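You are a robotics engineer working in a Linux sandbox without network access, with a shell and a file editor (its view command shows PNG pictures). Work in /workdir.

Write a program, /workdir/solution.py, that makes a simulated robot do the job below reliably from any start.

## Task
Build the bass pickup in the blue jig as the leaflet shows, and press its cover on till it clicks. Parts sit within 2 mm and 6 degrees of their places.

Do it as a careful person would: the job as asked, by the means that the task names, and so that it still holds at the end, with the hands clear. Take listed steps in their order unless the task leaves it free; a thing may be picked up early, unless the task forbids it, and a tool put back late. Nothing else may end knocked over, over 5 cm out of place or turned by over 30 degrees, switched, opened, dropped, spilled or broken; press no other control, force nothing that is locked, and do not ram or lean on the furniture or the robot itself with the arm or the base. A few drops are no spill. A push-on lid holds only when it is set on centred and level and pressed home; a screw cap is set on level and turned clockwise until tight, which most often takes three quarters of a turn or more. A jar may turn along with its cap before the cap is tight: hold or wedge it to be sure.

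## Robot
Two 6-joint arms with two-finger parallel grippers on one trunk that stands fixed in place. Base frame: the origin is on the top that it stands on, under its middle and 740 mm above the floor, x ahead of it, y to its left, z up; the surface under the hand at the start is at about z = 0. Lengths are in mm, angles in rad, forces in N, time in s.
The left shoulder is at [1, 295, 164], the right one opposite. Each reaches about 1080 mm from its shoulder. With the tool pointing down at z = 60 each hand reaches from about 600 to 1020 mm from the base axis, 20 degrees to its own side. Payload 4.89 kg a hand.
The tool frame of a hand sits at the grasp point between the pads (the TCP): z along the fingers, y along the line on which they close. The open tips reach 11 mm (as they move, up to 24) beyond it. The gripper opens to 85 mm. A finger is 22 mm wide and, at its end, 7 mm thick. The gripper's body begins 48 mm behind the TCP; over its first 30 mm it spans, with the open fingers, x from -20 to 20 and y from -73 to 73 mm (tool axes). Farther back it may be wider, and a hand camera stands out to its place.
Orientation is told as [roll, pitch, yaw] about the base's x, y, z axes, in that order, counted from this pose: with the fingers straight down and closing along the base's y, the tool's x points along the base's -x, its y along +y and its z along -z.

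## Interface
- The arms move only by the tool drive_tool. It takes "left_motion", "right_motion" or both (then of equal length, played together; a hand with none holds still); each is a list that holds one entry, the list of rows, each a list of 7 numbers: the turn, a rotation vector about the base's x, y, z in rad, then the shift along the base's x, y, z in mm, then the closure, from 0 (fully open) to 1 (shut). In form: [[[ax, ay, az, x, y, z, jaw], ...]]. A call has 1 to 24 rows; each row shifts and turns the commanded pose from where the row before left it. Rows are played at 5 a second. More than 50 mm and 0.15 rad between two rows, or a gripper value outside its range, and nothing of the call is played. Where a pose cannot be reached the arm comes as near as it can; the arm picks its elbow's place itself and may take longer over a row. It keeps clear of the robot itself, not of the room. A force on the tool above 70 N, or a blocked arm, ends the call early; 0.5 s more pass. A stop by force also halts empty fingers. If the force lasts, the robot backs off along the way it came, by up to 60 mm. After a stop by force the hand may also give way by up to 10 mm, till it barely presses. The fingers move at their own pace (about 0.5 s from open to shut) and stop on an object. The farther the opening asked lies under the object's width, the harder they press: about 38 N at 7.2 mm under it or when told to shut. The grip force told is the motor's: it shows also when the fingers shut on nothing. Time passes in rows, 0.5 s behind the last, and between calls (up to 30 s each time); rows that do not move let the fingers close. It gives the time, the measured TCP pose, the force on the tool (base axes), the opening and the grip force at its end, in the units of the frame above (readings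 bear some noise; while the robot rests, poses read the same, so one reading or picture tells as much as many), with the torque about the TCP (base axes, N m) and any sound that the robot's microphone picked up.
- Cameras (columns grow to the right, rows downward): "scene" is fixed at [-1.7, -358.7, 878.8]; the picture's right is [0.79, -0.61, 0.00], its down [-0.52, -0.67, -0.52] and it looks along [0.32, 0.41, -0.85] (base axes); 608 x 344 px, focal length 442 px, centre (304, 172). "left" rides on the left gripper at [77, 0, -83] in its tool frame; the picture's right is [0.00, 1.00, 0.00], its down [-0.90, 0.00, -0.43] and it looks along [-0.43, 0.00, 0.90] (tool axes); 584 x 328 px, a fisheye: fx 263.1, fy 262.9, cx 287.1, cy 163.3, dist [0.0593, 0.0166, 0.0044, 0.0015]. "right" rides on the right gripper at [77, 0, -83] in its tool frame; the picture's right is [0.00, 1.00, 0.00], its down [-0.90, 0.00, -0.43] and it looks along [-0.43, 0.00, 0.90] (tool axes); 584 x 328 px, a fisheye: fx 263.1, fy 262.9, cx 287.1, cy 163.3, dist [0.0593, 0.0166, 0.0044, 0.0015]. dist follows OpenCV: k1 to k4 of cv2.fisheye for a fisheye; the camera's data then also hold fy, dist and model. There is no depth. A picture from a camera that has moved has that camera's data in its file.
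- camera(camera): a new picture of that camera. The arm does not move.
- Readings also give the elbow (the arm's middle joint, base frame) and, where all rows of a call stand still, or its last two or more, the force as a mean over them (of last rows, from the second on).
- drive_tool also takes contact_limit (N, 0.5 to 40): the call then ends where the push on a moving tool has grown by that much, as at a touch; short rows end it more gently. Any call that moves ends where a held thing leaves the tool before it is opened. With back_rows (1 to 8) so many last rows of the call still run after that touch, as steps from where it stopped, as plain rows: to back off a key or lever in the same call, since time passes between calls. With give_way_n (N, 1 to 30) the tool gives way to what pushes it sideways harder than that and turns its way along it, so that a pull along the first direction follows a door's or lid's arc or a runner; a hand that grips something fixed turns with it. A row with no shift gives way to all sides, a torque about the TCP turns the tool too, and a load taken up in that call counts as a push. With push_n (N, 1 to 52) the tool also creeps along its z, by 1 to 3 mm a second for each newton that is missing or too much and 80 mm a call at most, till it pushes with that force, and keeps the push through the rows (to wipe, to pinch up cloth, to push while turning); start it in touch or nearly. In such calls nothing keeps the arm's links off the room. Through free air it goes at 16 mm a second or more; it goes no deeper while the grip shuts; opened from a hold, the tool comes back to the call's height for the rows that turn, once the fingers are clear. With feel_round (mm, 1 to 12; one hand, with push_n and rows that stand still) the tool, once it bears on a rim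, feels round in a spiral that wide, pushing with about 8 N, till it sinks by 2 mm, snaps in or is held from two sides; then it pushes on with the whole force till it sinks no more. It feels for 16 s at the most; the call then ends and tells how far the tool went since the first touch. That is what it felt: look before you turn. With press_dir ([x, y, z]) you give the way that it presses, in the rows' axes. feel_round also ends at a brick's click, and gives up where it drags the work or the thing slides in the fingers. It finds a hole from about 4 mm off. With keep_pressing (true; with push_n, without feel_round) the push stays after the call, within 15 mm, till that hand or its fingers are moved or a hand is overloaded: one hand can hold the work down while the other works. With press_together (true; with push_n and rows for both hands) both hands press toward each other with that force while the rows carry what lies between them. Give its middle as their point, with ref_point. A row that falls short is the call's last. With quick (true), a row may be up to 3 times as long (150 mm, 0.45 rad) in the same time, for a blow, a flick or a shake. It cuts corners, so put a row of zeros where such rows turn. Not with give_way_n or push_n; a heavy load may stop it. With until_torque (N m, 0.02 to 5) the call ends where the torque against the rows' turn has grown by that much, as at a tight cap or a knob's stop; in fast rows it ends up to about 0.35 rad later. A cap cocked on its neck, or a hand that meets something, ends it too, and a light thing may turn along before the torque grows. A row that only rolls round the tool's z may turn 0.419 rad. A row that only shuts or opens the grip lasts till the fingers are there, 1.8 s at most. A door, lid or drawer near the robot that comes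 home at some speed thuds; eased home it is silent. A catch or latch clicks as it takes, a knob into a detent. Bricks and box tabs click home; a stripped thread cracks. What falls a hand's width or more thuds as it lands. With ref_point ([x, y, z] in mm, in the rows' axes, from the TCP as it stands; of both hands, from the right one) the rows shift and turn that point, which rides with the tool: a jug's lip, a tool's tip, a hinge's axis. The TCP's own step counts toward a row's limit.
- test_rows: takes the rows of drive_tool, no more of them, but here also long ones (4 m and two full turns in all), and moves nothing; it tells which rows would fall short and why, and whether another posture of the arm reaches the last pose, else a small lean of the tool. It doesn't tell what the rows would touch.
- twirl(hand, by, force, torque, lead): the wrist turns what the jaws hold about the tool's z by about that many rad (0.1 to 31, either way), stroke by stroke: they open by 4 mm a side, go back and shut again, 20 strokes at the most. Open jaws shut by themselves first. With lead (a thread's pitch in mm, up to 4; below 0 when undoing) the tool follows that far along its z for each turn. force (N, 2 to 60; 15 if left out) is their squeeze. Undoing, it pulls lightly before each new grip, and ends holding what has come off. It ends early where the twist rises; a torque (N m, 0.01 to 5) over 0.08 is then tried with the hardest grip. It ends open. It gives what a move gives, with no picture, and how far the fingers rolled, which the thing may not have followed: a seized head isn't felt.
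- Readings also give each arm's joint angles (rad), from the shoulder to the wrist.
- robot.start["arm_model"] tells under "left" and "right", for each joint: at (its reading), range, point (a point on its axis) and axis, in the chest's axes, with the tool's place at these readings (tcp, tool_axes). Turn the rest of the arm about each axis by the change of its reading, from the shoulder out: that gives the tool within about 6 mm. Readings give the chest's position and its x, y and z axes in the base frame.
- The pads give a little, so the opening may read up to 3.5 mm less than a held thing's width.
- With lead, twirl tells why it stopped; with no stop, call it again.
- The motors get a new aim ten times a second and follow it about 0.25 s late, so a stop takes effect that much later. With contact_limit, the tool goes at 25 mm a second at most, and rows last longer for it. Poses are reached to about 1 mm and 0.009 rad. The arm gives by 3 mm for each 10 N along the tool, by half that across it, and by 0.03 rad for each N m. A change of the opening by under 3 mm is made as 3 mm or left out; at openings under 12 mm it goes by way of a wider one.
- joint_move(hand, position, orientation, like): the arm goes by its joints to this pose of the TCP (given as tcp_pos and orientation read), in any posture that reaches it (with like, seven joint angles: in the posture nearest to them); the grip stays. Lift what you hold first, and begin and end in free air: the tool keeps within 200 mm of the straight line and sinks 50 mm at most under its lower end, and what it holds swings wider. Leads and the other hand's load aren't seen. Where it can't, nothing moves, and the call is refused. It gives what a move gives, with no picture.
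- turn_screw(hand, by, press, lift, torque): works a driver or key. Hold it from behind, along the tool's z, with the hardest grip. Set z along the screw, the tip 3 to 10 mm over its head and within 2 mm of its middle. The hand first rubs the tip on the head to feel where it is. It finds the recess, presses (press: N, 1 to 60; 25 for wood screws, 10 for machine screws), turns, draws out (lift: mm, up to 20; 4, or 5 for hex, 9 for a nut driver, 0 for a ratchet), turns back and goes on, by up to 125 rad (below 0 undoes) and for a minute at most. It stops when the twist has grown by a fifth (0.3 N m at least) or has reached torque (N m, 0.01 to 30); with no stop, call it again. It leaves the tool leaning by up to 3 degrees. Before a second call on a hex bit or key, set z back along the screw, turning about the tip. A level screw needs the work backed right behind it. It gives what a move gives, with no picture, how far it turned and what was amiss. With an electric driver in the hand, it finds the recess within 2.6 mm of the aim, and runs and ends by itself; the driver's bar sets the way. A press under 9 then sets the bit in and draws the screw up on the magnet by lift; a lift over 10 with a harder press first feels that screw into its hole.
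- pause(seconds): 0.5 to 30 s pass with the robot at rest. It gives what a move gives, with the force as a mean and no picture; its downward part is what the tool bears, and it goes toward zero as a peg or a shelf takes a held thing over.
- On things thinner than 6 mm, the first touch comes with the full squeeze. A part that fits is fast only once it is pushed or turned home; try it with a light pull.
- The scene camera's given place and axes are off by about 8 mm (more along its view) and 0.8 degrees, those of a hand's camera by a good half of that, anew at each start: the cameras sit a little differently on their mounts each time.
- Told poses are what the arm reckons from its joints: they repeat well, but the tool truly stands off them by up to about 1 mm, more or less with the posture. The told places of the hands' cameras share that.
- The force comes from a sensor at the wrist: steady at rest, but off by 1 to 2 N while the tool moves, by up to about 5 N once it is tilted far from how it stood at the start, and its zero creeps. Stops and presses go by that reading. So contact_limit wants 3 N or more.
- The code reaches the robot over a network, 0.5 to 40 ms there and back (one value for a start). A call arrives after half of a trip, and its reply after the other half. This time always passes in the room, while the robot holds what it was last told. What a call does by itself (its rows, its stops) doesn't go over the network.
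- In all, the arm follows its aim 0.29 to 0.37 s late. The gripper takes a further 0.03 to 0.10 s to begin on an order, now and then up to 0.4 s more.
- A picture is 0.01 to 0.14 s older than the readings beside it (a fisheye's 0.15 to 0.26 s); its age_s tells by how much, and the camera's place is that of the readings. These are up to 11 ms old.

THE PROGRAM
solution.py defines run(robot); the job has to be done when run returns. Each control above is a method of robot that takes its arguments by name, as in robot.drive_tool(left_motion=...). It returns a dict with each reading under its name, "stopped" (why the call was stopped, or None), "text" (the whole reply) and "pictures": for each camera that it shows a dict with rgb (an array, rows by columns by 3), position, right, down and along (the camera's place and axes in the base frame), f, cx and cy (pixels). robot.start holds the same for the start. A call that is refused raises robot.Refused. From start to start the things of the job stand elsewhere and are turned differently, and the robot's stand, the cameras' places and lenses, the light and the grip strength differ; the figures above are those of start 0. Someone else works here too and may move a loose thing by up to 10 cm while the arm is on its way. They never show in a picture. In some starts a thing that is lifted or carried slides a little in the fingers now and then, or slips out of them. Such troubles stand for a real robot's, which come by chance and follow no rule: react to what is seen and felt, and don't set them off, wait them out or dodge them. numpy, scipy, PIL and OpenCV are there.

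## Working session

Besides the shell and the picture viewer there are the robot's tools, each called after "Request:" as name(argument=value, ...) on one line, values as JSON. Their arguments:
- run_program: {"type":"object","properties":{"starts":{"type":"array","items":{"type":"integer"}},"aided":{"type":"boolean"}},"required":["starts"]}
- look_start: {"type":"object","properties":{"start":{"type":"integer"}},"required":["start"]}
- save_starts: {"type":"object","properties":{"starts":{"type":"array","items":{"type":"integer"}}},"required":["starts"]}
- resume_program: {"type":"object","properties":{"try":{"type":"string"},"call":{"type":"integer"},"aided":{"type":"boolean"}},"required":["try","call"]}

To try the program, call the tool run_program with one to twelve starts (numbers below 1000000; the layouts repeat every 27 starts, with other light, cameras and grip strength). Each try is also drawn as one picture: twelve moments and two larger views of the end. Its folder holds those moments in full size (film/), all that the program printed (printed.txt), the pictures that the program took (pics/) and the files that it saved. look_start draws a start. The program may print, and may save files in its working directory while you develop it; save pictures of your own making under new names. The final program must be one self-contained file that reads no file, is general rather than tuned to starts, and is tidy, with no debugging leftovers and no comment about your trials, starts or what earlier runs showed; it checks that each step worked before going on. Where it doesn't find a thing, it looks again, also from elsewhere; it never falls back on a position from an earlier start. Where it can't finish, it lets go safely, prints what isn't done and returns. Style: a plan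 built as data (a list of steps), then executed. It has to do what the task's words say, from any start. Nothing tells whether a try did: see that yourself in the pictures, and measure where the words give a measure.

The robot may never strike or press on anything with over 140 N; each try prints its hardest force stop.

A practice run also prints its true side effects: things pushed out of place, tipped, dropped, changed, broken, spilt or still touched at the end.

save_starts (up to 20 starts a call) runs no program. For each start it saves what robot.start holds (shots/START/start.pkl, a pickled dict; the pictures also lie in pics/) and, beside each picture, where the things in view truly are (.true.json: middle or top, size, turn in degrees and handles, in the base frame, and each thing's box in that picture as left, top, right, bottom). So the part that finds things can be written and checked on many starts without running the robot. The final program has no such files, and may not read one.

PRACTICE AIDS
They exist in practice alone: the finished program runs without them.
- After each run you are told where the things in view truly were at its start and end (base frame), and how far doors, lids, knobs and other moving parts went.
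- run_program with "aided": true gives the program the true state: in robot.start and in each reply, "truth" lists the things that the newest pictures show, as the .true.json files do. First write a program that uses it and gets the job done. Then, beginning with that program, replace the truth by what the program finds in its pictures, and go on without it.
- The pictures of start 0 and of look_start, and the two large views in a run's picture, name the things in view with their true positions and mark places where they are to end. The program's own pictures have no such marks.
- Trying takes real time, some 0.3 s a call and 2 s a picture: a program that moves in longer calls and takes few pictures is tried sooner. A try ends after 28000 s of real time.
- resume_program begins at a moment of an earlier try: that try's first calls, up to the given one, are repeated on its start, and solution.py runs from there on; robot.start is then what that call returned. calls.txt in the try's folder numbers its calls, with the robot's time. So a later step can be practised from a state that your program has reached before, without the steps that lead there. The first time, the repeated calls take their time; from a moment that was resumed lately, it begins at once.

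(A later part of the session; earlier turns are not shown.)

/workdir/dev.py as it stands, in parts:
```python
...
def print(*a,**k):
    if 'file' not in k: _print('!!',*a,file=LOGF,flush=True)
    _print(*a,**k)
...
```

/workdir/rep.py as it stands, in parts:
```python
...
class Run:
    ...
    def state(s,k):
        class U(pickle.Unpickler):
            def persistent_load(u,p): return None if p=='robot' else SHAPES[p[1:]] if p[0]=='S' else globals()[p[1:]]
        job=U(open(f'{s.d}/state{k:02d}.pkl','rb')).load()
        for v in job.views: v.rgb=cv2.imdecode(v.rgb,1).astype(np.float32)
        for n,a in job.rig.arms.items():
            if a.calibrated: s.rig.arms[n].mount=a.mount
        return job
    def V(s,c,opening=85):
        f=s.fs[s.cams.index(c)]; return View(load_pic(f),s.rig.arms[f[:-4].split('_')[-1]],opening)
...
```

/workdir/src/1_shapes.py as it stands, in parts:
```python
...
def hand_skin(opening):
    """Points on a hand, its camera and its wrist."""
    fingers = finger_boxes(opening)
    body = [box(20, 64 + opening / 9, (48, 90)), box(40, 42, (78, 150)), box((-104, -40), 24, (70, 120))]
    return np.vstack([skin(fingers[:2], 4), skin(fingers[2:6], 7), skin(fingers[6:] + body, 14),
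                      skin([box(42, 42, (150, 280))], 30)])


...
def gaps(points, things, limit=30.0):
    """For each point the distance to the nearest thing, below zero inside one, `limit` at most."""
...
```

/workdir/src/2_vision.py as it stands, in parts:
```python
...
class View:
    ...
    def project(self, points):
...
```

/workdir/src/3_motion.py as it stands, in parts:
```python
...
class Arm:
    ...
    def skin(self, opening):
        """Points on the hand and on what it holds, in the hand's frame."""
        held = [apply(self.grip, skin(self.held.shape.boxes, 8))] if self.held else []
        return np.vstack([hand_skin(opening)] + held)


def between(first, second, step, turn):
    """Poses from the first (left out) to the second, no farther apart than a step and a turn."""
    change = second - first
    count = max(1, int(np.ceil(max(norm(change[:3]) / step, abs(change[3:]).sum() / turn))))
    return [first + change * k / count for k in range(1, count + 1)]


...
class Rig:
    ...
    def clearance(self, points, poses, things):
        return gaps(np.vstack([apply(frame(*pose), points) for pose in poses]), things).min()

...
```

View /workdir/v/a.png

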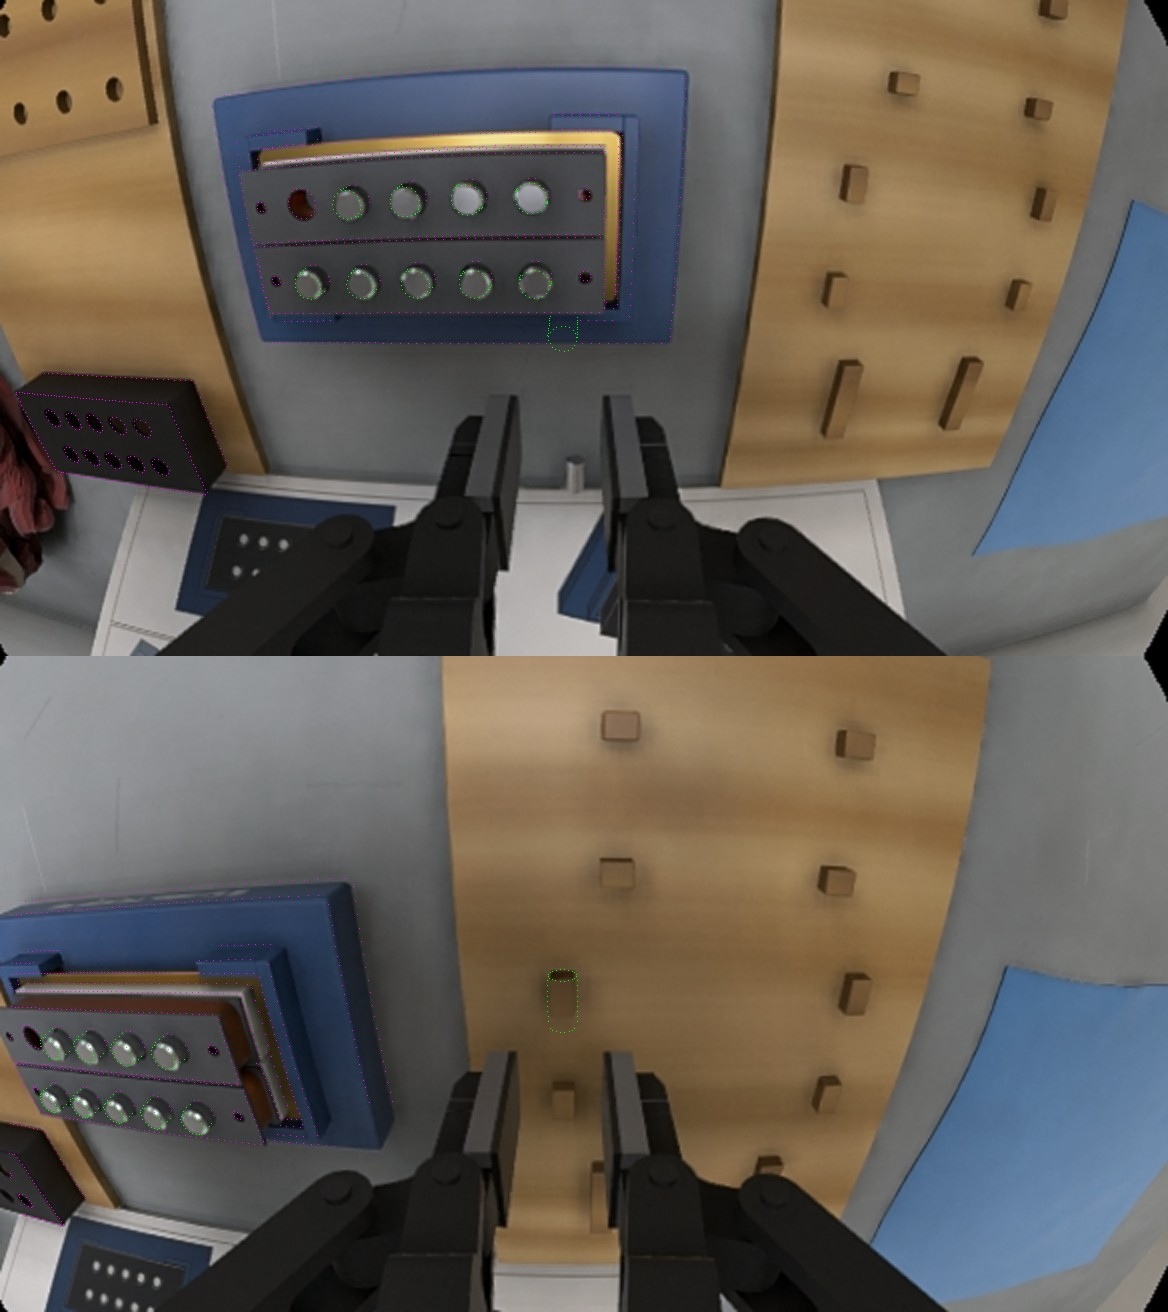

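```bash
cd /workdir && grep -v 'test:' runs/028_start140/log.txt | grep -v '^   #' | awk '/^== 11/{f=1} f' | cut -c1-200 | grep -v 'sight\|gauge\|insert' | head -90; ls runs/028_start140/*.jpg | tail -22
```

```text
== 11 far pole piece 5 after call 432 t=632.2 cpu=60
 grasp right at [ 199.46 -201.77    9.5     0.      0.      0.  ] cost 2.8 [ 205.2  -201.77   37.82    0.     11.46    0.  ] 9.5 20.5 True
 confirm #435 pole piece True [ 199.78 -201.95    9.5     0.      0.      0.  ] 0.94
!! far pole piece 5: the pole piece slipped out of the fingers
 search pole piece [ 222.29 -126.45   73.7 ] missing 0 [array([ 202.94, -224.45,    9.5 ,    0.  ,    0.  ,    0.  ])]
 grasp right at [ 202.94 -224.45    9.5     0.      0.      0.  ] cost 2.8 [ 202.94 -218.71   37.82    0.     11.46   90.  ] 9.5 20.5 True
 confirm #469 pole piece True [ 204.11 -224.77    9.5     0.      0.      0.  ] 0.56
 seat #491 True [ 0.  0.  0. -0.  0. -0.] [0.51 1.5 ]
== 12 near pole piece 1 after call 491 t=706.9 cpu=65
 grasp right at [ 375.13 -219.1     9.5     0.      0.      0.  ] cost 1.0 [ 375.13 -219.1    38.4     0.      0.     90.  ] 9.5 20.5 True
 confirm #494 pole piece True [ 375.31 -218.92    9.5     0.      0.      0.  ] 0.71
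 seat #515 True [-0.  0.  0.  0.  0.  0.] [0.45 1.5 ]
== 13 near pole piece 2 after call 515 t=743.4 cpu=68
 grasp right at [ 484.81 -202.6    17.5     0.      0.      0.  ] NONE
 grasp right at [ 496.61 -198.92   17.5     0.      0.      0.  ] cost 7.5 [ 504.63 -195.6    45.23    0.     11.46   22.5 ] 9.5 16.0 True
 confirm #518 pole piece False [ 496.61 -198.92   17.5     0.      0.      0.  ] 0.0
!! near pole piece 2: the pole piece is no longer where it was
 inspect True [ 513.96 -204.42    9.5     0.      0.      0.  ]
 search pole piece [ 496.61 -198.92   17.5 ] missing 0 [array([ 513.96, -204.42,    9.5 ,    0.  ,    0.  ,    0.  ])]
 grasp right at [ 484.81 -202.6    17.5     0.      0.      0.  ] cost 0.9 [ 484.81 -202.6    46.4     0.      0.    -90.  ] 9.5 20.5 True
 confirm #542 pole piece True [ 484.81 -202.6    17.5     0.      0.      0.  ] 0.36
 seat #563 True [ 0. -0.  0.  0.  0.  0.] [ 0.3 -1.5]
== 14 near pole piece 3 after call 563 t=820.4 cpu=78
 grasp right at [ 278.81 -243.42    9.5     0.      0.      0.  ] cost 0.9 [ 278.81 -243.42   38.4     0.      0.      0.  ] 9.5 20.5 True
 confirm #566 pole piece True [ 279.98 -242.75    9.5     0.      0.      0.  ] 0.53
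 seat #587 True [ 0.  0. -0.  0.  0.  0.] [0.34 0.  ]
== 15 near pole piece 4 after call 587 t=854.6 cpu=80
 grasp right at [ 235.31 -240.77    9.5     0.      0.      0.  ] cost 2.8 [ 241.05 -240.77   37.82    0.     11.46    0.  ] 9.5 20.5 True
 confirm #590 pole piece True [ 235.13 -240.6     9.5     0.      0.      0.  ] 0.75
 seat #611 True [-0.  0.  0.  0.  0.  0.] [0.44 1.5 ]
== 16 near pole piece 5 after call 611 t=888.0 cpu=82
 grasp right at [ 513.96 -204.42    9.5     0.      0.      0.  ] cost 1.1 [ 513.96 -204.42   38.4     0.      0.    -90.  ] 9.5 20.5 True
 confirm #614 pole piece True [ 513.96 -204.42    9.5     0.      0.      0.  ] 0.0
!! near pole piece 5: the hand met something before it got to the pole piece
 inspect False [ 603.96 -231.92    9.5     0.      0.      0.  ]
 inspect False [ 520.99 -161.95    4.75   90.     32.01]
 inspect True [433.67 325.4   12.75  90.     0.  ]
 search pole piece [ 513.96 -204.42    9.5 ] missing 0 [array([433.67, 325.4 ,  12.75,  90.  ,   0.  ])]
 grasp right at [433.67 325.4   12.75  90.     0.  ] cost 27.4 [433.67 325.4   35.65   0.     0.     0.  ] 9.5 20.5 False
 confirm #751 pole piece True [433.67 325.4   12.75  90.     0.  ] 0.42
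!! near pole piece 5: the pole piece slipped out of the fingers
 inspect True [445.39 263.78  12.75  90.    17.01]
 search pole piece [435.72 220.46  52.65] missing 0 [array([445.39, 263.78,  12.75,  90.  ,  17.01])]
 grasp right at [445.39 263.78  12.75  90.    17.01] cost 17.6 [ 424.61  257.43   31.46    0.     57.3  -162.99] 9.5 20.5 False
 confirm #780 pole piece True [445.39 263.96  12.75  90.    17.01] 0.11
!! near pole piece 5: the hand met something before it got to the pole piece
 inspect True [400.72 268.31  12.75  90.    18.72]
 search pole piece [445.39 263.96  12.75] missing 0 [array([400.72, 268.31,  12.75,  90.  ,  18.72])]
 grasp right at [400.72 268.31  12.75  90.    18.72] cost 17.6 [ 380.13  261.33   31.46    0.     57.3  -161.28] 9.5 20.5 False
 confirm #805 pole piece True [400.89 268.31  12.75  90.    16.72] 0.43
!! near pole piece 5: the hand met something before it got to the pole piece
 inspect True [360.72 257.48  17.5    0.     0.     0.  ]
 search pole piece [400.89 268.31  12.75] missing 0 [array([360.72, 257.48,  17.5 ,   0.  ,   0.  ,   0.  ])]
 grasp right at [360.72 257.48  17.5    0.     0.     0.  ] cost 0.9 [360.72 257.48  46.4    0.     0.    90.  ] 9.5 20.5 True
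 confirm #829 pole piece True [359.89 256.98  17.5    0.     0.     0.  ] 0.06
!! near pole piece 5: the fingers missed the pole piece
 inspect True [325.72 231.16  17.5    0.     0.     0.  ]
 search pole piece [359.89 256.98  17.5 ] missing 0 [array([325.72, 231.16,  17.5 ,   0.  ,   0.  ,   0.  ])]
 grasp right at [325.72 231.16  17.5    0.     0.     0.  ] cost 0.9 [325.72 231.16  46.4    0.     0.    90.  ] 9.5 20.5 True
 confirm #854 pole piece True [325.89 230.83  17.5    0.     0.     0.  ] 0.5
!! near pole piece 5: the fingers missed the pole piece
 inspect True [325.72 231.01  17.5    0.     0.     0.  ]
 search pole piece [325.89 230.83  17.5 ] missing 0 [array([325.72, 231.01,  17.5 ,   0.  ,   0.  ,   0.  ])]
 grasp right at [325.72 231.01  17.5    0.     0.     0.  ] cost 0.9 [325.72 231.01  46.4    0.     0.    67.5 ] 9.5 20.5 True
 confirm #879 pole piece True [325.72 230.83  17.5    0.     0.     0.  ] 0.34
!! near pole piece 5: the fingers missed the pole piece
 inspect True [325.04 232.66  17.5    0.     0.     0.  ]
 search pole piece [325.72 230.83  17.5 ] missing 0 [array([325.04, 232.66,  17.5 ,   0.  ,   0.  ,   0.  ])]
 grasp right at [325.04 232.66  17.5    0.     0.     0.  ] cost 0.9 [325.04 232.66  46.4    0.     0.   112.5 ] 9.5 20.5 True
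 confirm #904 pole piece True [324.87 232.51  17.5    0.     0.     0.  ] 0.38
!! near pole piece 5: the fingers missed the pole piece
 inspect True [286.19 223.66  17.5    0.     0.     0.  ]
 search pole piece [324.87 232.51  17.5 ] missing 0 [array([286.19, 223.66,  17.5 ,   0.  ,   0.  ,   0.  ])]
 grasp right at [286.19 223.66  17.5    0.     0.     0.  ] cost 0.9 [286.19 223.66  46.4    0.     0.    90.  ] 9.5 20.5 True
 confirm #929 pole piece True [285.87 223.48  17.5    0.     0.     0.  ] 0.14
!! near pole piece 5: the pole piece slipped out of the fingers
 inspect True [337.44 216.36  17.5    0.     0.     0.  ]
 search pole piece [312.94 177.54  68.2 ] missing 0 [array([337.44, 216.36,  17.5 ,   0.  ,   0.  ,   0.  ])]
 grasp right at [337.44 216.36  17.5    0.     0.     0.  ] cost 0.9 [337.44 216.36  46.4    0.     0.    90.  ] 9.5 20.5 True
 confirm #957 pole piece True [337.62 215.69  17.5    0.     0.     0.  ] 0.27
!! near pole piece 5: the pole piece slipped out of the fingers
 inspect True [336.9  216.53  17.5    0.     0.     0.  ]
 search pole piece [337.75 215.2   25.11] missing 0 [array([336.9 , 216.53,  17.5 ,   0.  ,   0.  ,   0.  ])]
 grasp right at [336.9  216.53  17.5    0.     0.     0.  ] cost 0.9 [336.9  216.53  46.4    0.     0.    90.  ] 9.5 20.5 True
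 confirm #982 pole piece True [336.9  216.03  17.5    0.     0.     0.  ] 0.35
!! near pole piece 5: the pole piece slipped out of the fingers
 inspect True [337.37 216.26  17.5    0.     0.     0.  ]
 search pole piece [336.55 216.08  24.9 ] missing 0 [array([337.37, 216.26,  17.5 ,   0.  ,   0.  ,   0.  ])]
 grasp right at [337.37 216.26  17.5    0.     0.     0.  ] cost 0.9 [337.37 216.26  46.4    0.     0.    90.  ] 9.5 20.5 True
 confirm #1007 pole piece True [337.2  216.26  17.5    0.     0.     0.  ] 0.24
runs/028_start140/o551_sight.jpg
runs/028_start140/o554_sight.jpg
runs/028_start140/o563_seat.jpg
runs/028_start140/o566_confirm.jpg
runs/028_start140/o575_sight.jpg
runs/028_start140/o578_sight.jpg
runs/028_start140/o587_seat.jpg
runs/028_start140/o590_confirm.jpg
runs/028_start140/o599_sight.jpg
runs/028_start140/o602_sight.jpg
runs/028_start140/o611_seat.jpg
runs/028_start140/o614_confirm.jpg
runs/028_start140/o751_confirm.jpg
runs/028_start140/o780_confirm.jpg
runs/028_start140/o805_confirm.jpg
runs/028_start140/o829_confirm.jpg
runs/028_start140/o854_confirm.jpg
runs/028_start140/o879_confirm.jpg
runs/028_start140/o904_confirm.jpg
runs/028_start140/o929_confirm.jpg
runs/028_start140/o957_confirm.jpg
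runs/028_start140/o982_confirm.jpg
```

```bash
cd /workdir && python - <<'E'
import cv2,numpy as np
ims=[cv2.imread(f'runs/028_start140/{n}') for n in ('o518_confirm.jpg','o542_confirm.jpg','o614_confirm.jpg','o854_confirm.jpg')]
cv2.imwrite('v/a.png',cv2.resize(np.vstack([np.hstack(ims[:2]),np.hstack(ims[2:])]),None,fx=0.8,fy=0.8,interpolation=cv2.INTER_AREA))
E
grep -v 'test:' runs/028_start140/log.txt | awk '/^== 16/{f=1} f' | head -14 | cut -c1-200; head -130 runs/028_start140/log.txt | grep -v '^   #' | grep -v test: | head -24
```

```text
== 16 near pole piece 5 after call 611 t=888.0 cpu=82
   #613 r n15 d [ 206.55 -270.43  -44.06]  -> [ 513.9 -204.2   83.8] [    0     0 -1575] F [-0.2  1.3 -0.3] w 20.0  
 grasp right at [ 513.96 -204.42    9.5     0.      0.      0.  ] cost 1.1 [ 513.96 -204.42   38.4     0.      0.    -90.  ] 9.5 20.5 True
 confirm #614 pole piece True [ 513.96 -204.42    9.5     0.      0.      0.  ] 0.0
   #615 r n1 d [ -0.07  -0.07 -20.12]  -> [ 513.6 -203.8   64.2] [    0     0 -1572] F [0.4 0.5 0.5] w 20.0  
   #616 r n5 d [  0.08  -0.19 -18.24] co=5 -> [ 515.1 -203.7   48.7] [    2    -2 -1572] F [-0.3  0.2  3.2] w 20.0 STOP 
   #617 r n4 d [ 0.  0. 25.]  -> [ 514.8 -203.7   72.2] [    2     0 -1572] F [ 0.6  0.3 -0.6] w 20.0  
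!! near pole piece 5: the hand met something before it got to the pole piece
   #618 r n3 d [ 0.  0. 25.]  -> [ 514.4 -203.8   97.6] [    2     0 -1572] F [ 0.5  0.  -1.3] w 20.0  
   #620 r n24 d [ 7.78 37.76 -0.18]  -> [ 521.9 -165.7   97.3] [ -2 253 782] F [ 0.3  0.5 -0.5] w 84.8  
   #621 r n1 d [0. 0. 0.]  -> [ 522.  -165.7   97.5] [ -2 253 782] F [ 0.5  0.5 -0.4] w 84.8  
   #624 r n18 d [-26.14  34.8   47.61]  -> [ 496.2 -130.8  145.5] [   5  250 2358] F [-0.3 -0.4 -0.4] w 84.8  
   #627 r n24 d [  31.51 -134.15  -12.76]  -> [ 527.6 -264.8  133.2] [  -3  248 -892] F [ 0.2  0.  -1.2] w 84.8  
   #628 r n8 d [  6.57 -27.95 -34.78]  -> [ 534.  -293.2   98.7] [    2   248 -1571] F [ 1.2 -0.3 -1.2] w 84.8  
DROP {6: 2.2, 1: 4.2, 11: 5.6}
 inspect True [ 484.81 -202.6    17.5     0.      0.      0.  ]
 inspect True [ 375.13 -219.1     9.5     0.      0.      0.  ]
 inspect True [ 496.61 -198.92   17.5     0.      0.      0.  ]
mount [ 2.03 -2.15  3.55 -0.22 -0.11  0.01]
   jig [314.11  52.38   0.01  -0.     0.   174.5 ]
   cloth [0. 0. 0. 0. 0. 0.]
   cover [ 467.56 -120.16    7.43   -0.24    0.01   89.91]
   baseplate [460.26 290.26  14.52  -0.13   0.07  89.9 ]
   spacer [347.07 290.48  14.33   0.06  -0.07  90.04]
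   spacer [391.06 290.5   14.4   -0.57   0.18  90.  ]
   coil [ 353.27 -120.17    7.31    0.     -0.04   89.98]
   coil [ 405.46 -120.19    7.4    -0.42   -0.04   89.99]
   magnet [264.95 290.19  14.4    0.1    0.03  90.12]
   magnet [306.91 290.18  14.52   0.05  -0.11  90.03]
   pole piece [ 198.96 -119.1     9.5     0.      0.      0.  ]
   pole piece [ 199.46 -201.77    9.5     0.      0.      0.  ]
   pole piece [ 299.63 -152.1    17.5     0.      0.      0.  ]
   pole piece [ 240.81 -212.6     9.5     0.      0.      0.  ]
   pole piece [350.96 -42.27  17.5    0.     0.     0.  ]
   pole piece [ 278.81 -243.42    9.5     0.      0.      0.  ]
   pole piece [ 235.31 -240.77    9.5     0.      0.      0.  ]
   pole piece [ 484.81 -202.6    17.5     0.      0.      0.  ]
   pole piece [ 375.13 -219.1     9.5     0.      0.      0.  ]
```

View /workdir/v/a.png

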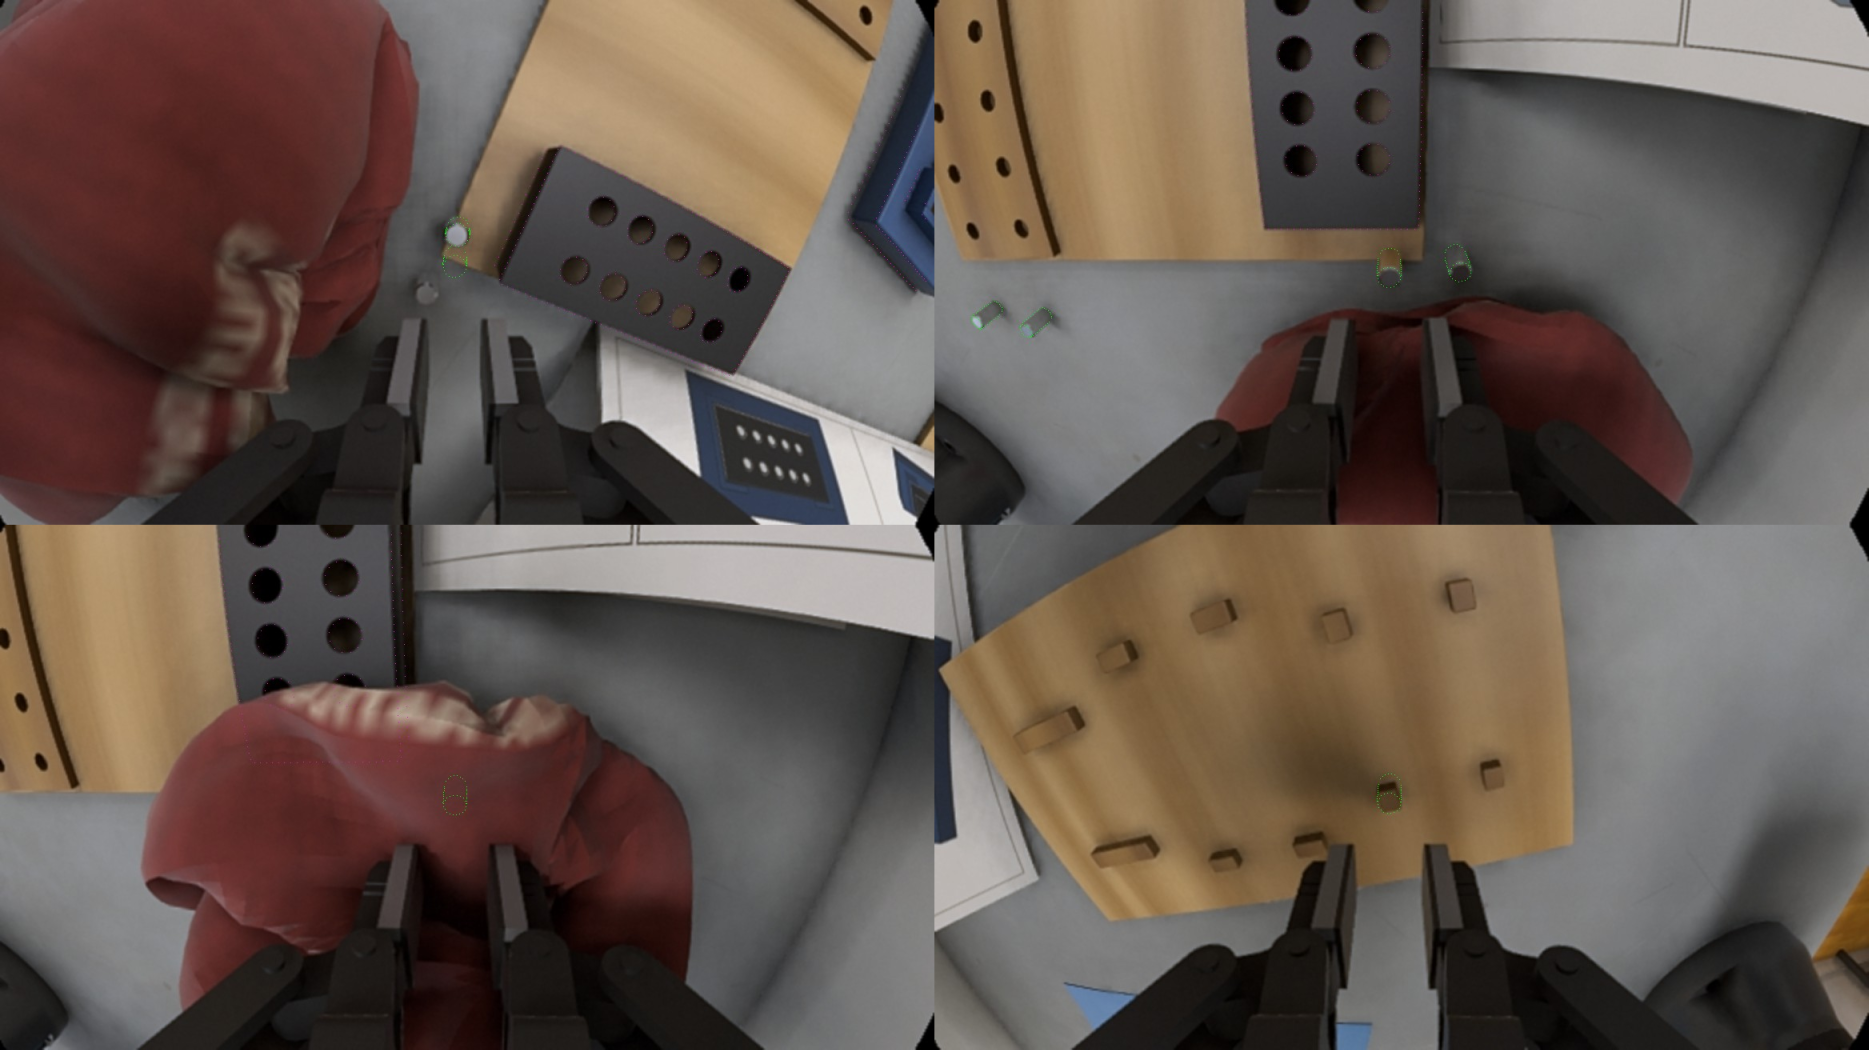

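```bash
cd /workdir && grep -v 'test:' runs/028_start140/log.txt | awk '/^== 13/{f=1} /^== 14/{f=0} f' | cut -c1-200; cat runs/028_start140/printed.txt | tail -5; python - <<'E'
import cv2,numpy as np
ims=[cv2.imread(f'runs/028_start140/{n}') for n in ('o542_confirm.jpg','o551_sight.jpg','o554_sight.jpg','o566_confirm.jpg')]
cv2.imwrite('v/a.png',cv2.resize(np.vstack([np.hstack(ims[:2]),np.hstack(ims[2:])]),None,fx=0.7,fy=0.7,interpolation=cv2.INTER_AREA))
E
```

```text
== 13 near pole piece 2 after call 515 t=743.4 cpu=68
 grasp right at [ 484.81 -202.6    17.5     0.      0.      0.  ] NONE
   #517 r n23 d [ 161.   -254.62  -34.2 ]  -> [ 513.6 -191.5   89.6] [ -2 203 393] F [ 0.4  0.  -0.8] w 15.5  
 grasp right at [ 496.61 -198.92   17.5     0.      0.      0.  ] cost 7.5 [ 504.63 -195.6    45.23    0.     11.46   22.5 ] 9.5 16.0 True
 confirm #518 pole piece False [ 496.61 -198.92   17.5     0.      0.      0.  ] 0.0
!! near pole piece 2: the pole piece is no longer where it was
   #519 r n3 d [ 0.  0. 25.]  -> [ 513.1 -191.4  114.3] [ -2 203 393] F [ 0.6  0.5 -0.5] w 15.5  
   #521 r n6 d [ -8.46  30.99 -16.5 ]  -> [ 505.4 -160.9   97.7] [ -3 253 780] F [ 0.6 -0.3 -0.5] w 84.8  
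   #524 r n18 d [-26.35  34.98   0.05]  -> [ 478.4 -125.3   97.8] [   4  253 2353] F [-0.5  0.  -0.8] w 84.8  
   #527 r n24 d [  72.95 -139.89   72.15]  -> [ 551.3 -266.   170.1] [   3  251 -648] F [ 1.1  0.2 -1.2] w 84.8  
   #528 r n5 d [  3.32  -6.36 -72.13]  -> [ 553.9 -272.9   98.2] [   3  250 -782] F [ 0.5  0.1 -1.2] w 84.8  
   #531 r n11 d [-20.09  67.69  12.07]  -> [ 534.4 -205.4  110.2] [ -2 -98  -2] F [ 0.4 -0.4 -1. ] w 84.8  
   #534 r n14 d [-20.66  33.67 -35.28]  -> [ 514.7 -171.8   75.1] [  -2  -94 1569] F [ 0.6 -0.8 -1.6] w 84.8  
   #537 r n24 d [-11.21 -36.34  95.1 ]  -> [ 502.9 -209.4  170.1] [    3   -99 -1403] F [ 0.2  0.3 -0.3] w 84.8  
   #538 r n11 d [ -3.57 -11.56 -59.96]  -> [ 499.7 -221.2  110.6] [    0   -98 -2351] F [-0.1  0.1  0.1] w 84.8  
 inspect True [ 513.96 -204.42    9.5     0.      0.      0.  ]
 search pole piece [ 496.61 -198.92   17.5 ] missing 0 [array([ 513.96, -204.42,    9.5 ,    0.  ,    0.  ,    0.  ])]
   #541 r n9 d [-14.58  17.23 -18.81]  -> [ 485.  -203.7   91.6] [    2    -2 -1567] F [ 0.6 -0.2 -0.4] w 20.0  
 grasp right at [ 484.81 -202.6    17.5     0.      0.      0.  ] cost 0.9 [ 484.81 -202.6    46.4     0.      0.    -90.  ] 9.5 20.5 True
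 confirm #542 pole piece True [ 484.81 -202.6    17.5     0.      0.      0.  ] 0.36
   #543 r n1 d [ -0.14   0.33 -20.06]  -> [ 484.5 -203.5   71.7] [    0    -1 -1569] F [ 0.2 -0.2 -0.6] w 20.0  
   #544 r n5 d [  0.07   0.27 -18.09] co=5 -> [ 485.3 -202.7   53.3] [    2    -1 -1569] F [ 0.1 -0.1 -0.1] w 20.0  
   #545 r n6 d [-0.17  0.03 -6.97] co=4.0 -> [ 485.3 -202.5   46.5] [    2    -1 -1569] F [ 0.1 -0.3 -0.1] w 20.0  
   #546 r n1 d [0. 0. 0.]  -> [ 485.4 -202.5   46.6] [    2    -1 -1569] F [ 0.3 -0.3 -0.3] w 9.2  
   #547 r n3 d [0. 0. 8.]  -> [ 485.4 -202.5   54.2] [    2    -1 -1569] F [ 0.2 -0.1 -1. ] w 9.2  
   #548 r n3 d [ 0.  0. 32.]  -> [ 484.8 -202.6   86.9] [    2    -1 -1569] F [ 0.8 -0.5 -0.5] w 9.2  
   #550 r n13 d [-212.05  299.86   29.47]  -> [272.3  98.1 116.1] [ -7   0 -94] F [ 0.4 -0.1 -0.5] w 9.2  
 gauge shift [ 0.83 -0.08  0.01 -0.02 -0.07  0.  ]
 sight #551 grip [  0.89   0.   -29.09  -0.02  -0.01   0.  ] ag 0.61 jig [315.    51.83  -0.2    0.     0.02 174.31] 0.85 off seat [  64.45  -28.04   41.13   -0.44   -0.07 -179.93]
   #552 r n5 d [ 61.16 -33.84  -7.94]  -> [334.1  63.7 108.4] [  2  -1 -94] F [ 0.3  0.1 -0.8] w 9.2  
   #553 r n5 d [ -0.05   0.   -13.4 ] co=6 -> [334.2  63.7  95.1] [  2  -1 -94] F [ 0.4 -0.1 -0.8] w 9.2  
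 sight #554 grip [  0.89   0.   -29.09  -0.02  -0.01   0.  ] ag 0.55 jig [314.8   52.01  -0.1    0.     0.01 174.36] 0.84 off seat [  -0.51    0.09   19.91    0.1    -0.06 -179.84]
   #555 r n2 d [-0.28  0.19 -2.  ] co=10 -> [333.1  64.   93.1] [  2  -1 -94] F [ 0.   0.  -0.5] w 9.2  
   #556 r n5 d [ 0.19 -0.03 -1.56] co=4.0 -> [333.   63.9  90.9] [  2  -1 -94] F [ 0.   0.2 -0.6] w 9.2  
   #557 r n12 d [ 0.22 -0.   -4.35] co=5 -> [333.3  63.9  86.4] [  2  -1 -94] F [ 0.7 -0.2 -0.7] w 9.2  
   #558 r n14 d [  0.     0.   -12.55] co=5 -> [333.2  64.   75.6] [  2  -1 -94] F [1.1 0.  0.7] w 9.2 STOP 
 insert True (0, 0) err [ 0.55 -0.06  0.41] [ 0.1  -0.06  0.16] lowest 0.0
   #559 r n2 d [0. 0. 0.]  -> [333.2  64.   75.5] [  2  -1 -94] F [0.8 0.  0. ] w 17.2  
   #560 r n4 d [-0.01 -0.01 12.  ]  -> [333.4  64.4  87.2] [  2  -1 -94] F [ 0.5 -0.2 -1.5] w 17.2  
   #561 r n1 d [ 0.  0. 18.]  -> [333.2  64.1 105.4] [  2  -1 -94] F [ 0.1 -0.5 -0.5] w 17.2  
   #562 r n3 d [ 0.  0. 20.]  -> [333.1  64.2 125.3] [  2  -1 -96] F [ 0.   0.5 -0.2] w 85.3  
 seat #563 True [ 0. -0.  0.  0.  0.  0.] [ 0.3 -1.5]
near pole piece 5: the pole piece slipped out of the fingers
near pole piece 5: the pole piece slipped out of the fingers
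near pole piece 5: the pole piece slipped out of the fingers
Stopped: the near pole piece 5 could not be fitted
Not done: near pole piece 5, cover
```

View /workdir/runs/028_start140/film.png

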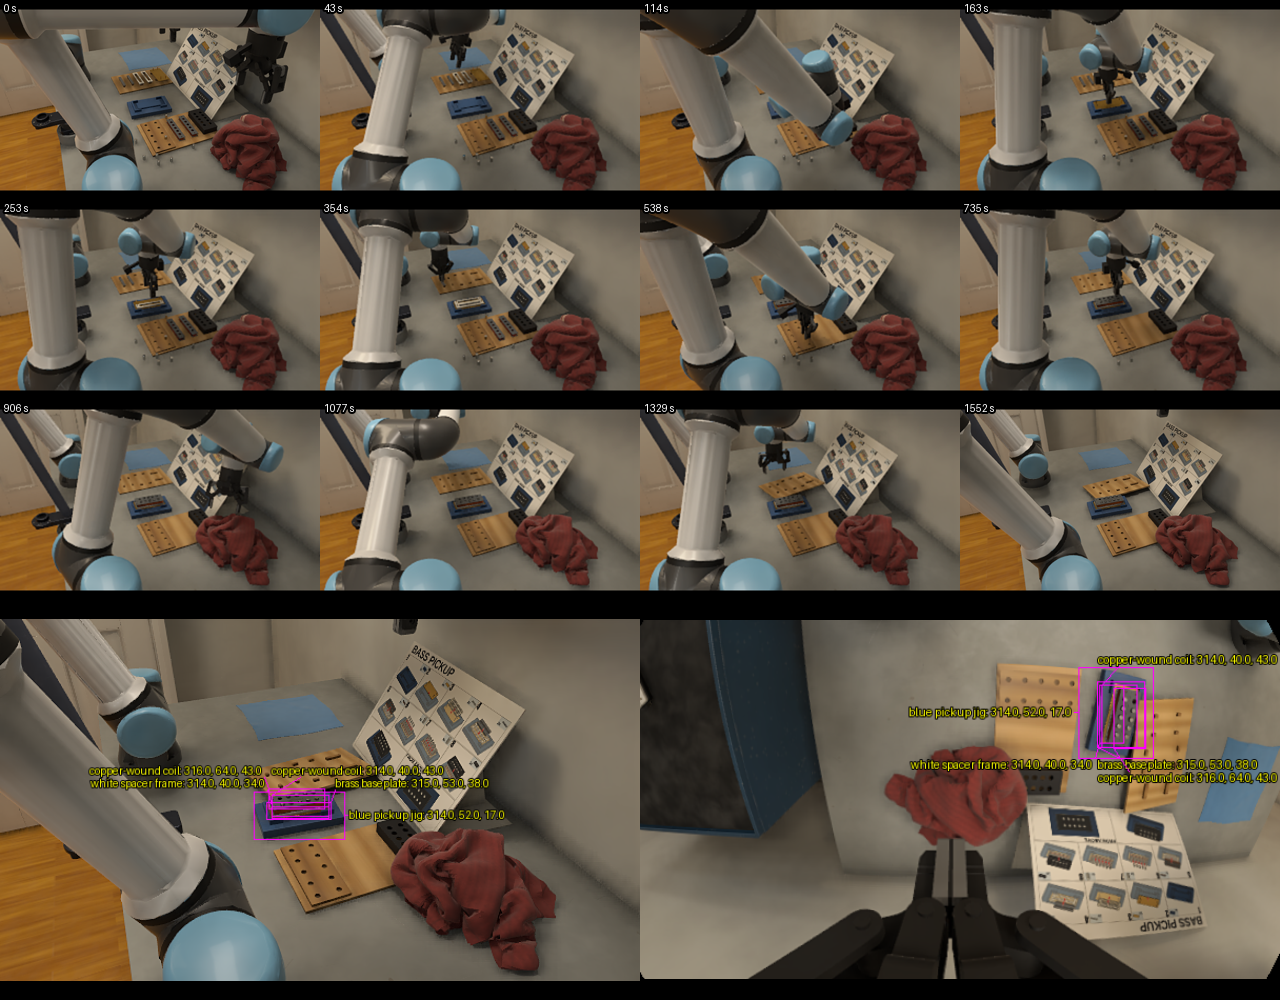

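```bash
cd /workdir && python - <<'E'
import cv2,numpy as np
ims=[cv2.imread(f'runs/028_start140/{n}') for n in ('o494_confirm.jpg','o542_confirm.jpg','o551_sight.jpg','o566_confirm.jpg','o590_confirm.jpg','o614_confirm.jpg')]
cv2.imwrite('v/a.png',cv2.resize(np.vstack([np.hstack(ims[:2]),np.hstack(ims[2:4]),np.hstack(ims[4:])]),None,fx=0.6,fy=0.6,interpolation=cv2.INTER_AREA))
E
grep -v 'test:' runs/028_start140/log.txt | awk '/^== 14/{f=1} /^== 16/{f=0} f' | grep '#' | cut -c1-150 | grep -v 'co=' | head -50
```

```text
   #565 r n9 d [ -54.49 -307.53  -42.  ]  -> [ 278.2 -242.6   82.9] [ 2 -1  0] F [ 0.2 -0.2 -0.7] w 20.4  
 confirm #566 pole piece True [ 279.98 -242.75    9.5     0.      0.      0.  ] 0.53
   #567 r n1 d [  1.36   0.35 -19.85]  -> [ 280.1 -243.3   63.8] [2 0 0] F [ 0.5 -0.2 -0.4] w 20.4  
   #570 r n1 d [0. 0. 0.]  -> [ 280.3 -243.1   38.7] [2 0 0] F [ 0.1  0.7 -0.1] w 9.2  
   #571 r n3 d [0. 0. 8.]  -> [ 280.3 -243.2   46.6] [ 2 -1  0] F [ 0.5  0.4 -1.7] w 9.2  
   #572 r n3 d [ 0.  0. 32.]  -> [ 279.9 -243.3   78.5] [ 2 -1  0] F [ 0.5 -0.4 -1.2] w 9.2  
   #574 r n13 d [ -5.98 340.34  37.94]  -> [274.   96.8 116. ] [ -4   4 -94] F [ 0.4 -0.4 -0.4] w 9.2  
 sight #575 grip [ -0.7    0.08 -29.22   0.02  -0.32  -0.  ] ag 0.34 jig [315.04  51.75  -0.29  -0.02   0.03 174.57] 0.86 off seat [  46.52  -27.32   
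   #576 r n4 d [ 43.63 -31.95  -8.17]  -> [317.6  65.1 107.9] [ -4   4 -94] F [-0.1  0.3 -0.8] w 9.2  
 sight #578 grip [ -0.7    0.08 -29.22   0.02  -0.32  -0.  ] ag 0.35 jig [314.69  52.02  -0.16  -0.01   0.02 174.48] 0.86 off seat [  -0.23    0.29   
   #583 r n2 d [0. 0. 0.]  -> [317.5  65.4  74. ] [   2    2 -100] F [ 0.7  0.1 -0.8] w 17.2  
   #584 r n3 d [ 0.05  0.01 12.  ]  -> [317.4  65.2  86. ] [   2    2 -100] F [ 0.5 -0.1 -0.8] w 17.2  
   #585 r n1 d [ 0.  0. 18.]  -> [317.5  65.1 103.8] [   2    2 -100] F [ 1.   0.5 -0.7] w 17.2  
   #586 r n3 d [ 0.  0. 20.]  -> [317.5  64.9 124. ] [   2    2 -100] F [ 0.2  0.2 -1.2] w 85.3  
 seat #587 True [ 0.  0. -0.  0.  0.  0.] [0.34 0.  ]
   #589 r n9 d [ -67.53 -305.91  -42.17]  -> [ 249.9 -240.6   82.1] [  0 201  -2] F [ 1.1  1.  -1. ] w 20.4  
 confirm #590 pole piece True [ 235.13 -240.6     9.5     0.      0.      0.  ] 0.75
   #591 r n1 d [ -4.12   0.04 -19.65]  -> [ 246.2 -240.8   62.8] [  0 201  -2] F [ 0.7  0.5 -0.3] w 20.4  
   #594 r n1 d [0. 0. 0.]  -> [ 241.3 -240.8   37.8] [  0 201  -2] F [ 0.6  0.3 -0.6] w 9.7  
   #595 r n3 d [0. 0. 8.]  -> [ 241.1 -240.6   45.9] [  0 201  -2] F [ 0.7  0.4 -0.8] w 9.7  
   #596 r n3 d [ 0.  0. 32.]  -> [ 240.7 -240.5   77.9] [  0 201  -2] F [ 0.6  0.3 -0.8] w 9.7  
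   #598 r n13 d [ 39.02 337.04  37.3 ]  -> [280.2  96.5 114.9] [  2 204 -94] F [ 0.6  0.2 -0.5] w 9.7  
 sight #599 grip [ -0.6   -0.01 -28.91  -0.01 -11.88   0.  ] ag 0.74 jig [314.47  51.86  -0.12  -0.01  -0.01 174.46] 0.87 off seat [  27.78  -27.47   
   #600 r n3 d [ 24.97 -29.94  -7.84]  -> [305.3  66.6 107.3] [  3 204 -94] F [ 0.8  0.6 -0.5] w 9.7  
 sight #602 grip [ -0.6   -0.01 -28.91  -0.01 -11.88   0.  ] ag 0.64 jig [314.35  52.07  -0.11  -0.     0.01 174.49] 0.85 off seat [  -0.13    0.07   
   #607 r n2 d [0. 0. 0.]  -> [305.1  67.   77.5] [  0 211 -94] F [ 0.9  0.4 -0.8] w 18.1  
   #608 r n3 d [ 2.46 -0.24 11.74]  -> [307.5  65.6  89.6] [  0 211 -94] F [ 0.7  0.3 -1.2] w 18.1  
   #609 r n1 d [ 0.  0. 18.]  -> [307.1  65.7 107.2] [  0 211 -94] F [ 0.7  0.4 -0.6] w 18.1  
   #610 r n3 d [ 0.  0. 20.]  -> [307.5  65.8 127.7] [ -2 211 -94] F [ 1.1 -0.1 -0.9] w 85.3  
 seat #611 True [-0.  0.  0.  0.  0.  0.] [0.44 1.5 ]
```

View /workdir/v/a.png

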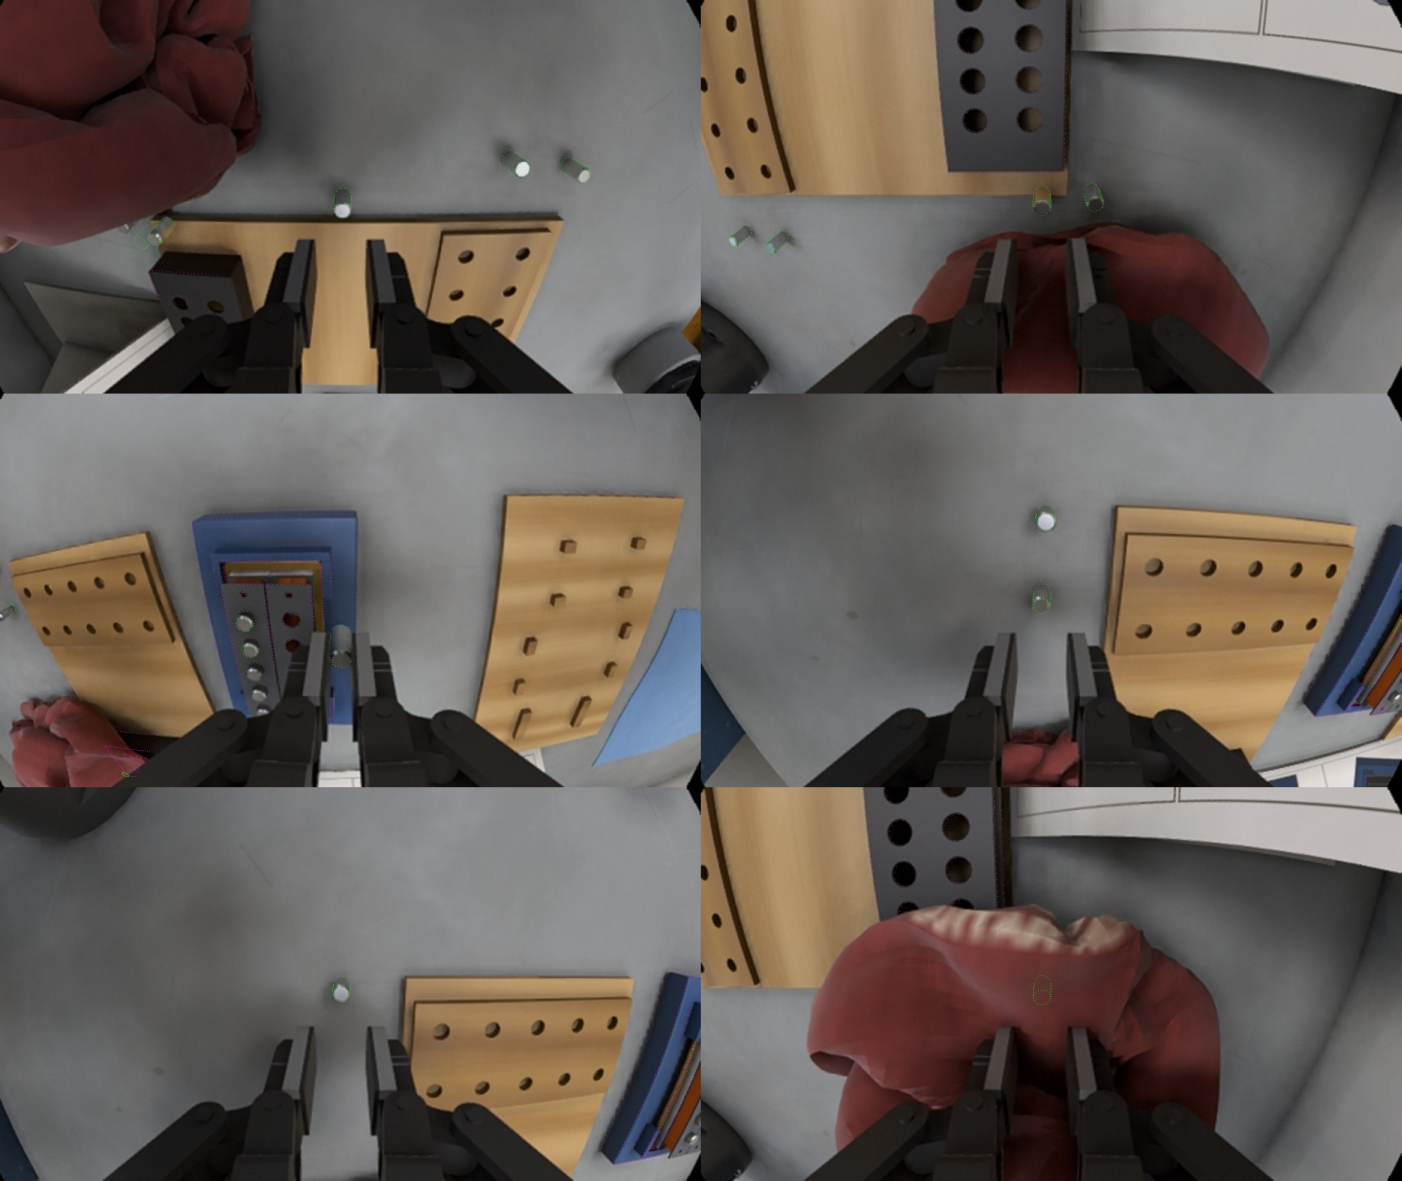

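```bash
cd /workdir && cat offrun.py | head -40; cat > t72.py <<'E'
from rep import *
R=Run('028_start140'); job=R.state(13)
cl=[t for t in job.rig.loose if t.shape.name=='cloth'][0]
print(cl.shape.low,cl.shape.high)
b=cl.shape.boxes
for x in sorted(set(b[:,0,0])): print(x,[(int(q[0,1]),int(q[1,1]),int(q[1,2])) for q in b if q[0,0]==x])
a=np.array([484.8,-202.6,86.9,0,0,-1.569]); g=np.array([272.3,98.1,116.1,0,0,-.094])
pts=hand_skin(9.5)
for p in between(a,g,20,.2)[:8]: print(p.round(1),job.rig.clearance(pts,[p],[cl]))
for z in (91,46): print(job.rig.clearance(hand_skin(20.5),[np.array([484.8,-202.6,z,0,0,-1.569])],[cl]))
ims=[]
for c in [c for c in R.cams if 519<c<543]:
    v=R.V(c); im=v.rgb.clip(0,255).astype(np.uint8).copy()
    P=np.vstack([skin([q],12) for q in b]); P=P[gaps(P,[cl])>-.01]
    for p in v.project(P): cv2.circle(im,tuple(int(x) for x in p),0,(0,255,0),-1)
    cv2.putText(im,str(c),(5,20),0,.7,(255,255,0),2); ims.append(im)
while len(ims)%3: ims.append(ims[0]*0)
cv2.imwrite('v/a.png',np.vstack([np.hstack(ims[i:i+3]) for i in range(0,len(ims),3)])[...,::-1])
E
python t72.py
```

```text
from off import *
SH.update({'pole piece':POLE})
def load_v(folder):
    """views of a dev run with the things as the program believed them"""
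    L=pickle.load(open(folder+'/vlog.pkl','rb'))
    st=pickle.load(open('shots/0/start.pkl','rb'))
    st['pictures']={c:load_pic(f'{folder}/pics/000_{c}.png') for c in('left','right','scene')} if glob.glob(folder+'/pics/000_left.png') else st['pictures']
    return L,st
def view_of(folder,e,rig):
    if 'pic' in e:
        arm=copy.copy(rig.arms[e['arm']]); arm.mount=e['mount']; p=dict(e['pic']); p['rgb']=cv2.imdecode(p['rgb'],1); v=View(p,arm,e['opening'])
        T=[Thing(SH[n],f) for n,f,h,b in e['things']]
        for t,(n,f,h,b) in zip(T,e['things']): t.held,t.built=h,b
        return v,T
    cams=[int(l.split()[0]) for l in open(folder+'/calls.txt') if 'camera' in l]
    f=[x for x in sorted(glob.glob(folder+'/pics/*.png')) if '/000_' not in x][cams.index(e['call'])]
    arm=copy.copy(rig.arms[e['arm']]); arm.mount=e['mount']
    v=View(load_pic(f),arm,e['opening'])
    T=[Thing(SH[n],f) for n,f,h,b in e['things']]
    for t,(n,f,h,b) in zip(T,e['things']): t.held,t.built=h,b
    return v,T
def P(f): return np.r_[f[:3,3],np.degrees(Rotation.from_matrix(f[:3,:3]).as_euler('xyz'))]
[ 418.57 -479.08    0.  ] [ 586.57 -227.08  138.  ]
418.5680508265928 [(-419, -251, 18), (-335, -251, 42), (-335, -251, 66), (-323, -251, 90), (-287, -275, 114)]
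430.5680508265928 [(-431, -251, 18), (-359, -251, 42), (-359, -251, 66), (-323, -251, 90), (-299, -299, 114)]
442.5680508265928 [(-443, -239, 18), (-407, -239, 42), (-371, -239, 66), (-335, -239, 90), (-251, -239, 114), (-239, -239, 138)]
454.5680508265928 [(-443, -239, 18), (-407, -239, 42), (-383, -239, 66), (-347, -239, 90), (-251, -239, 114)]
466.5680508265928 [(-455, -239, 18), (-419, -239, 42), (-383, -239, 66), (-263, -239, 90), (-251, -239, 114)]
478.5680508265928 [(-455, -239, 18), (-431, -239, 42), (-263, -239, 66), (-263, -239, 90)]
490.5680508265928 [(-455, -239, 18), (-431, -239, 42), (-275, -239, 66), (-263, -239, 90)]
502.5680508265928 [(-467, -239, 18), (-443, -239, 42), (-275, -239, 66)]
514.5680508265928 [(-467, -227, 18), (-443, -227, 42), (-287, -239, 66)]
526.5680508265928 [(-479, -227, 18), (-287, -239, 42)]
538.5680508265928 [(-479, -239, 18), (-299, -251, 42)]
550.5680508265928 [(-299, -239, 18), (-275, -251, 42)]
562.5680508265928 [(-299, -251, 18)]
574.5680508265928 [(-299, -263, 18)]
[ 473.6 -186.8   88.4    0.     0.    -1.5] 29.939159656067552
[ 462.4 -170.9   90.     0.     0.    -1.4] 30.0
[ 451.2 -155.1   91.5    0.     0.    -1.3] 30.0
[ 440.1 -139.3   93.     0.     0.    -1.3] 30.0
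[ 428.9 -123.5   94.6    0.     0.    -1.2] 30.0
[ 417.7 -107.6   96.1    0.     0.    -1.1] 30.0
[406.5 -91.8  97.7   0.    0.   -1. ] 30.0
[395.3 -76.   99.2   0.    0.   -0.9] 30.0
16.42025716068926
3.5936320965933533
```

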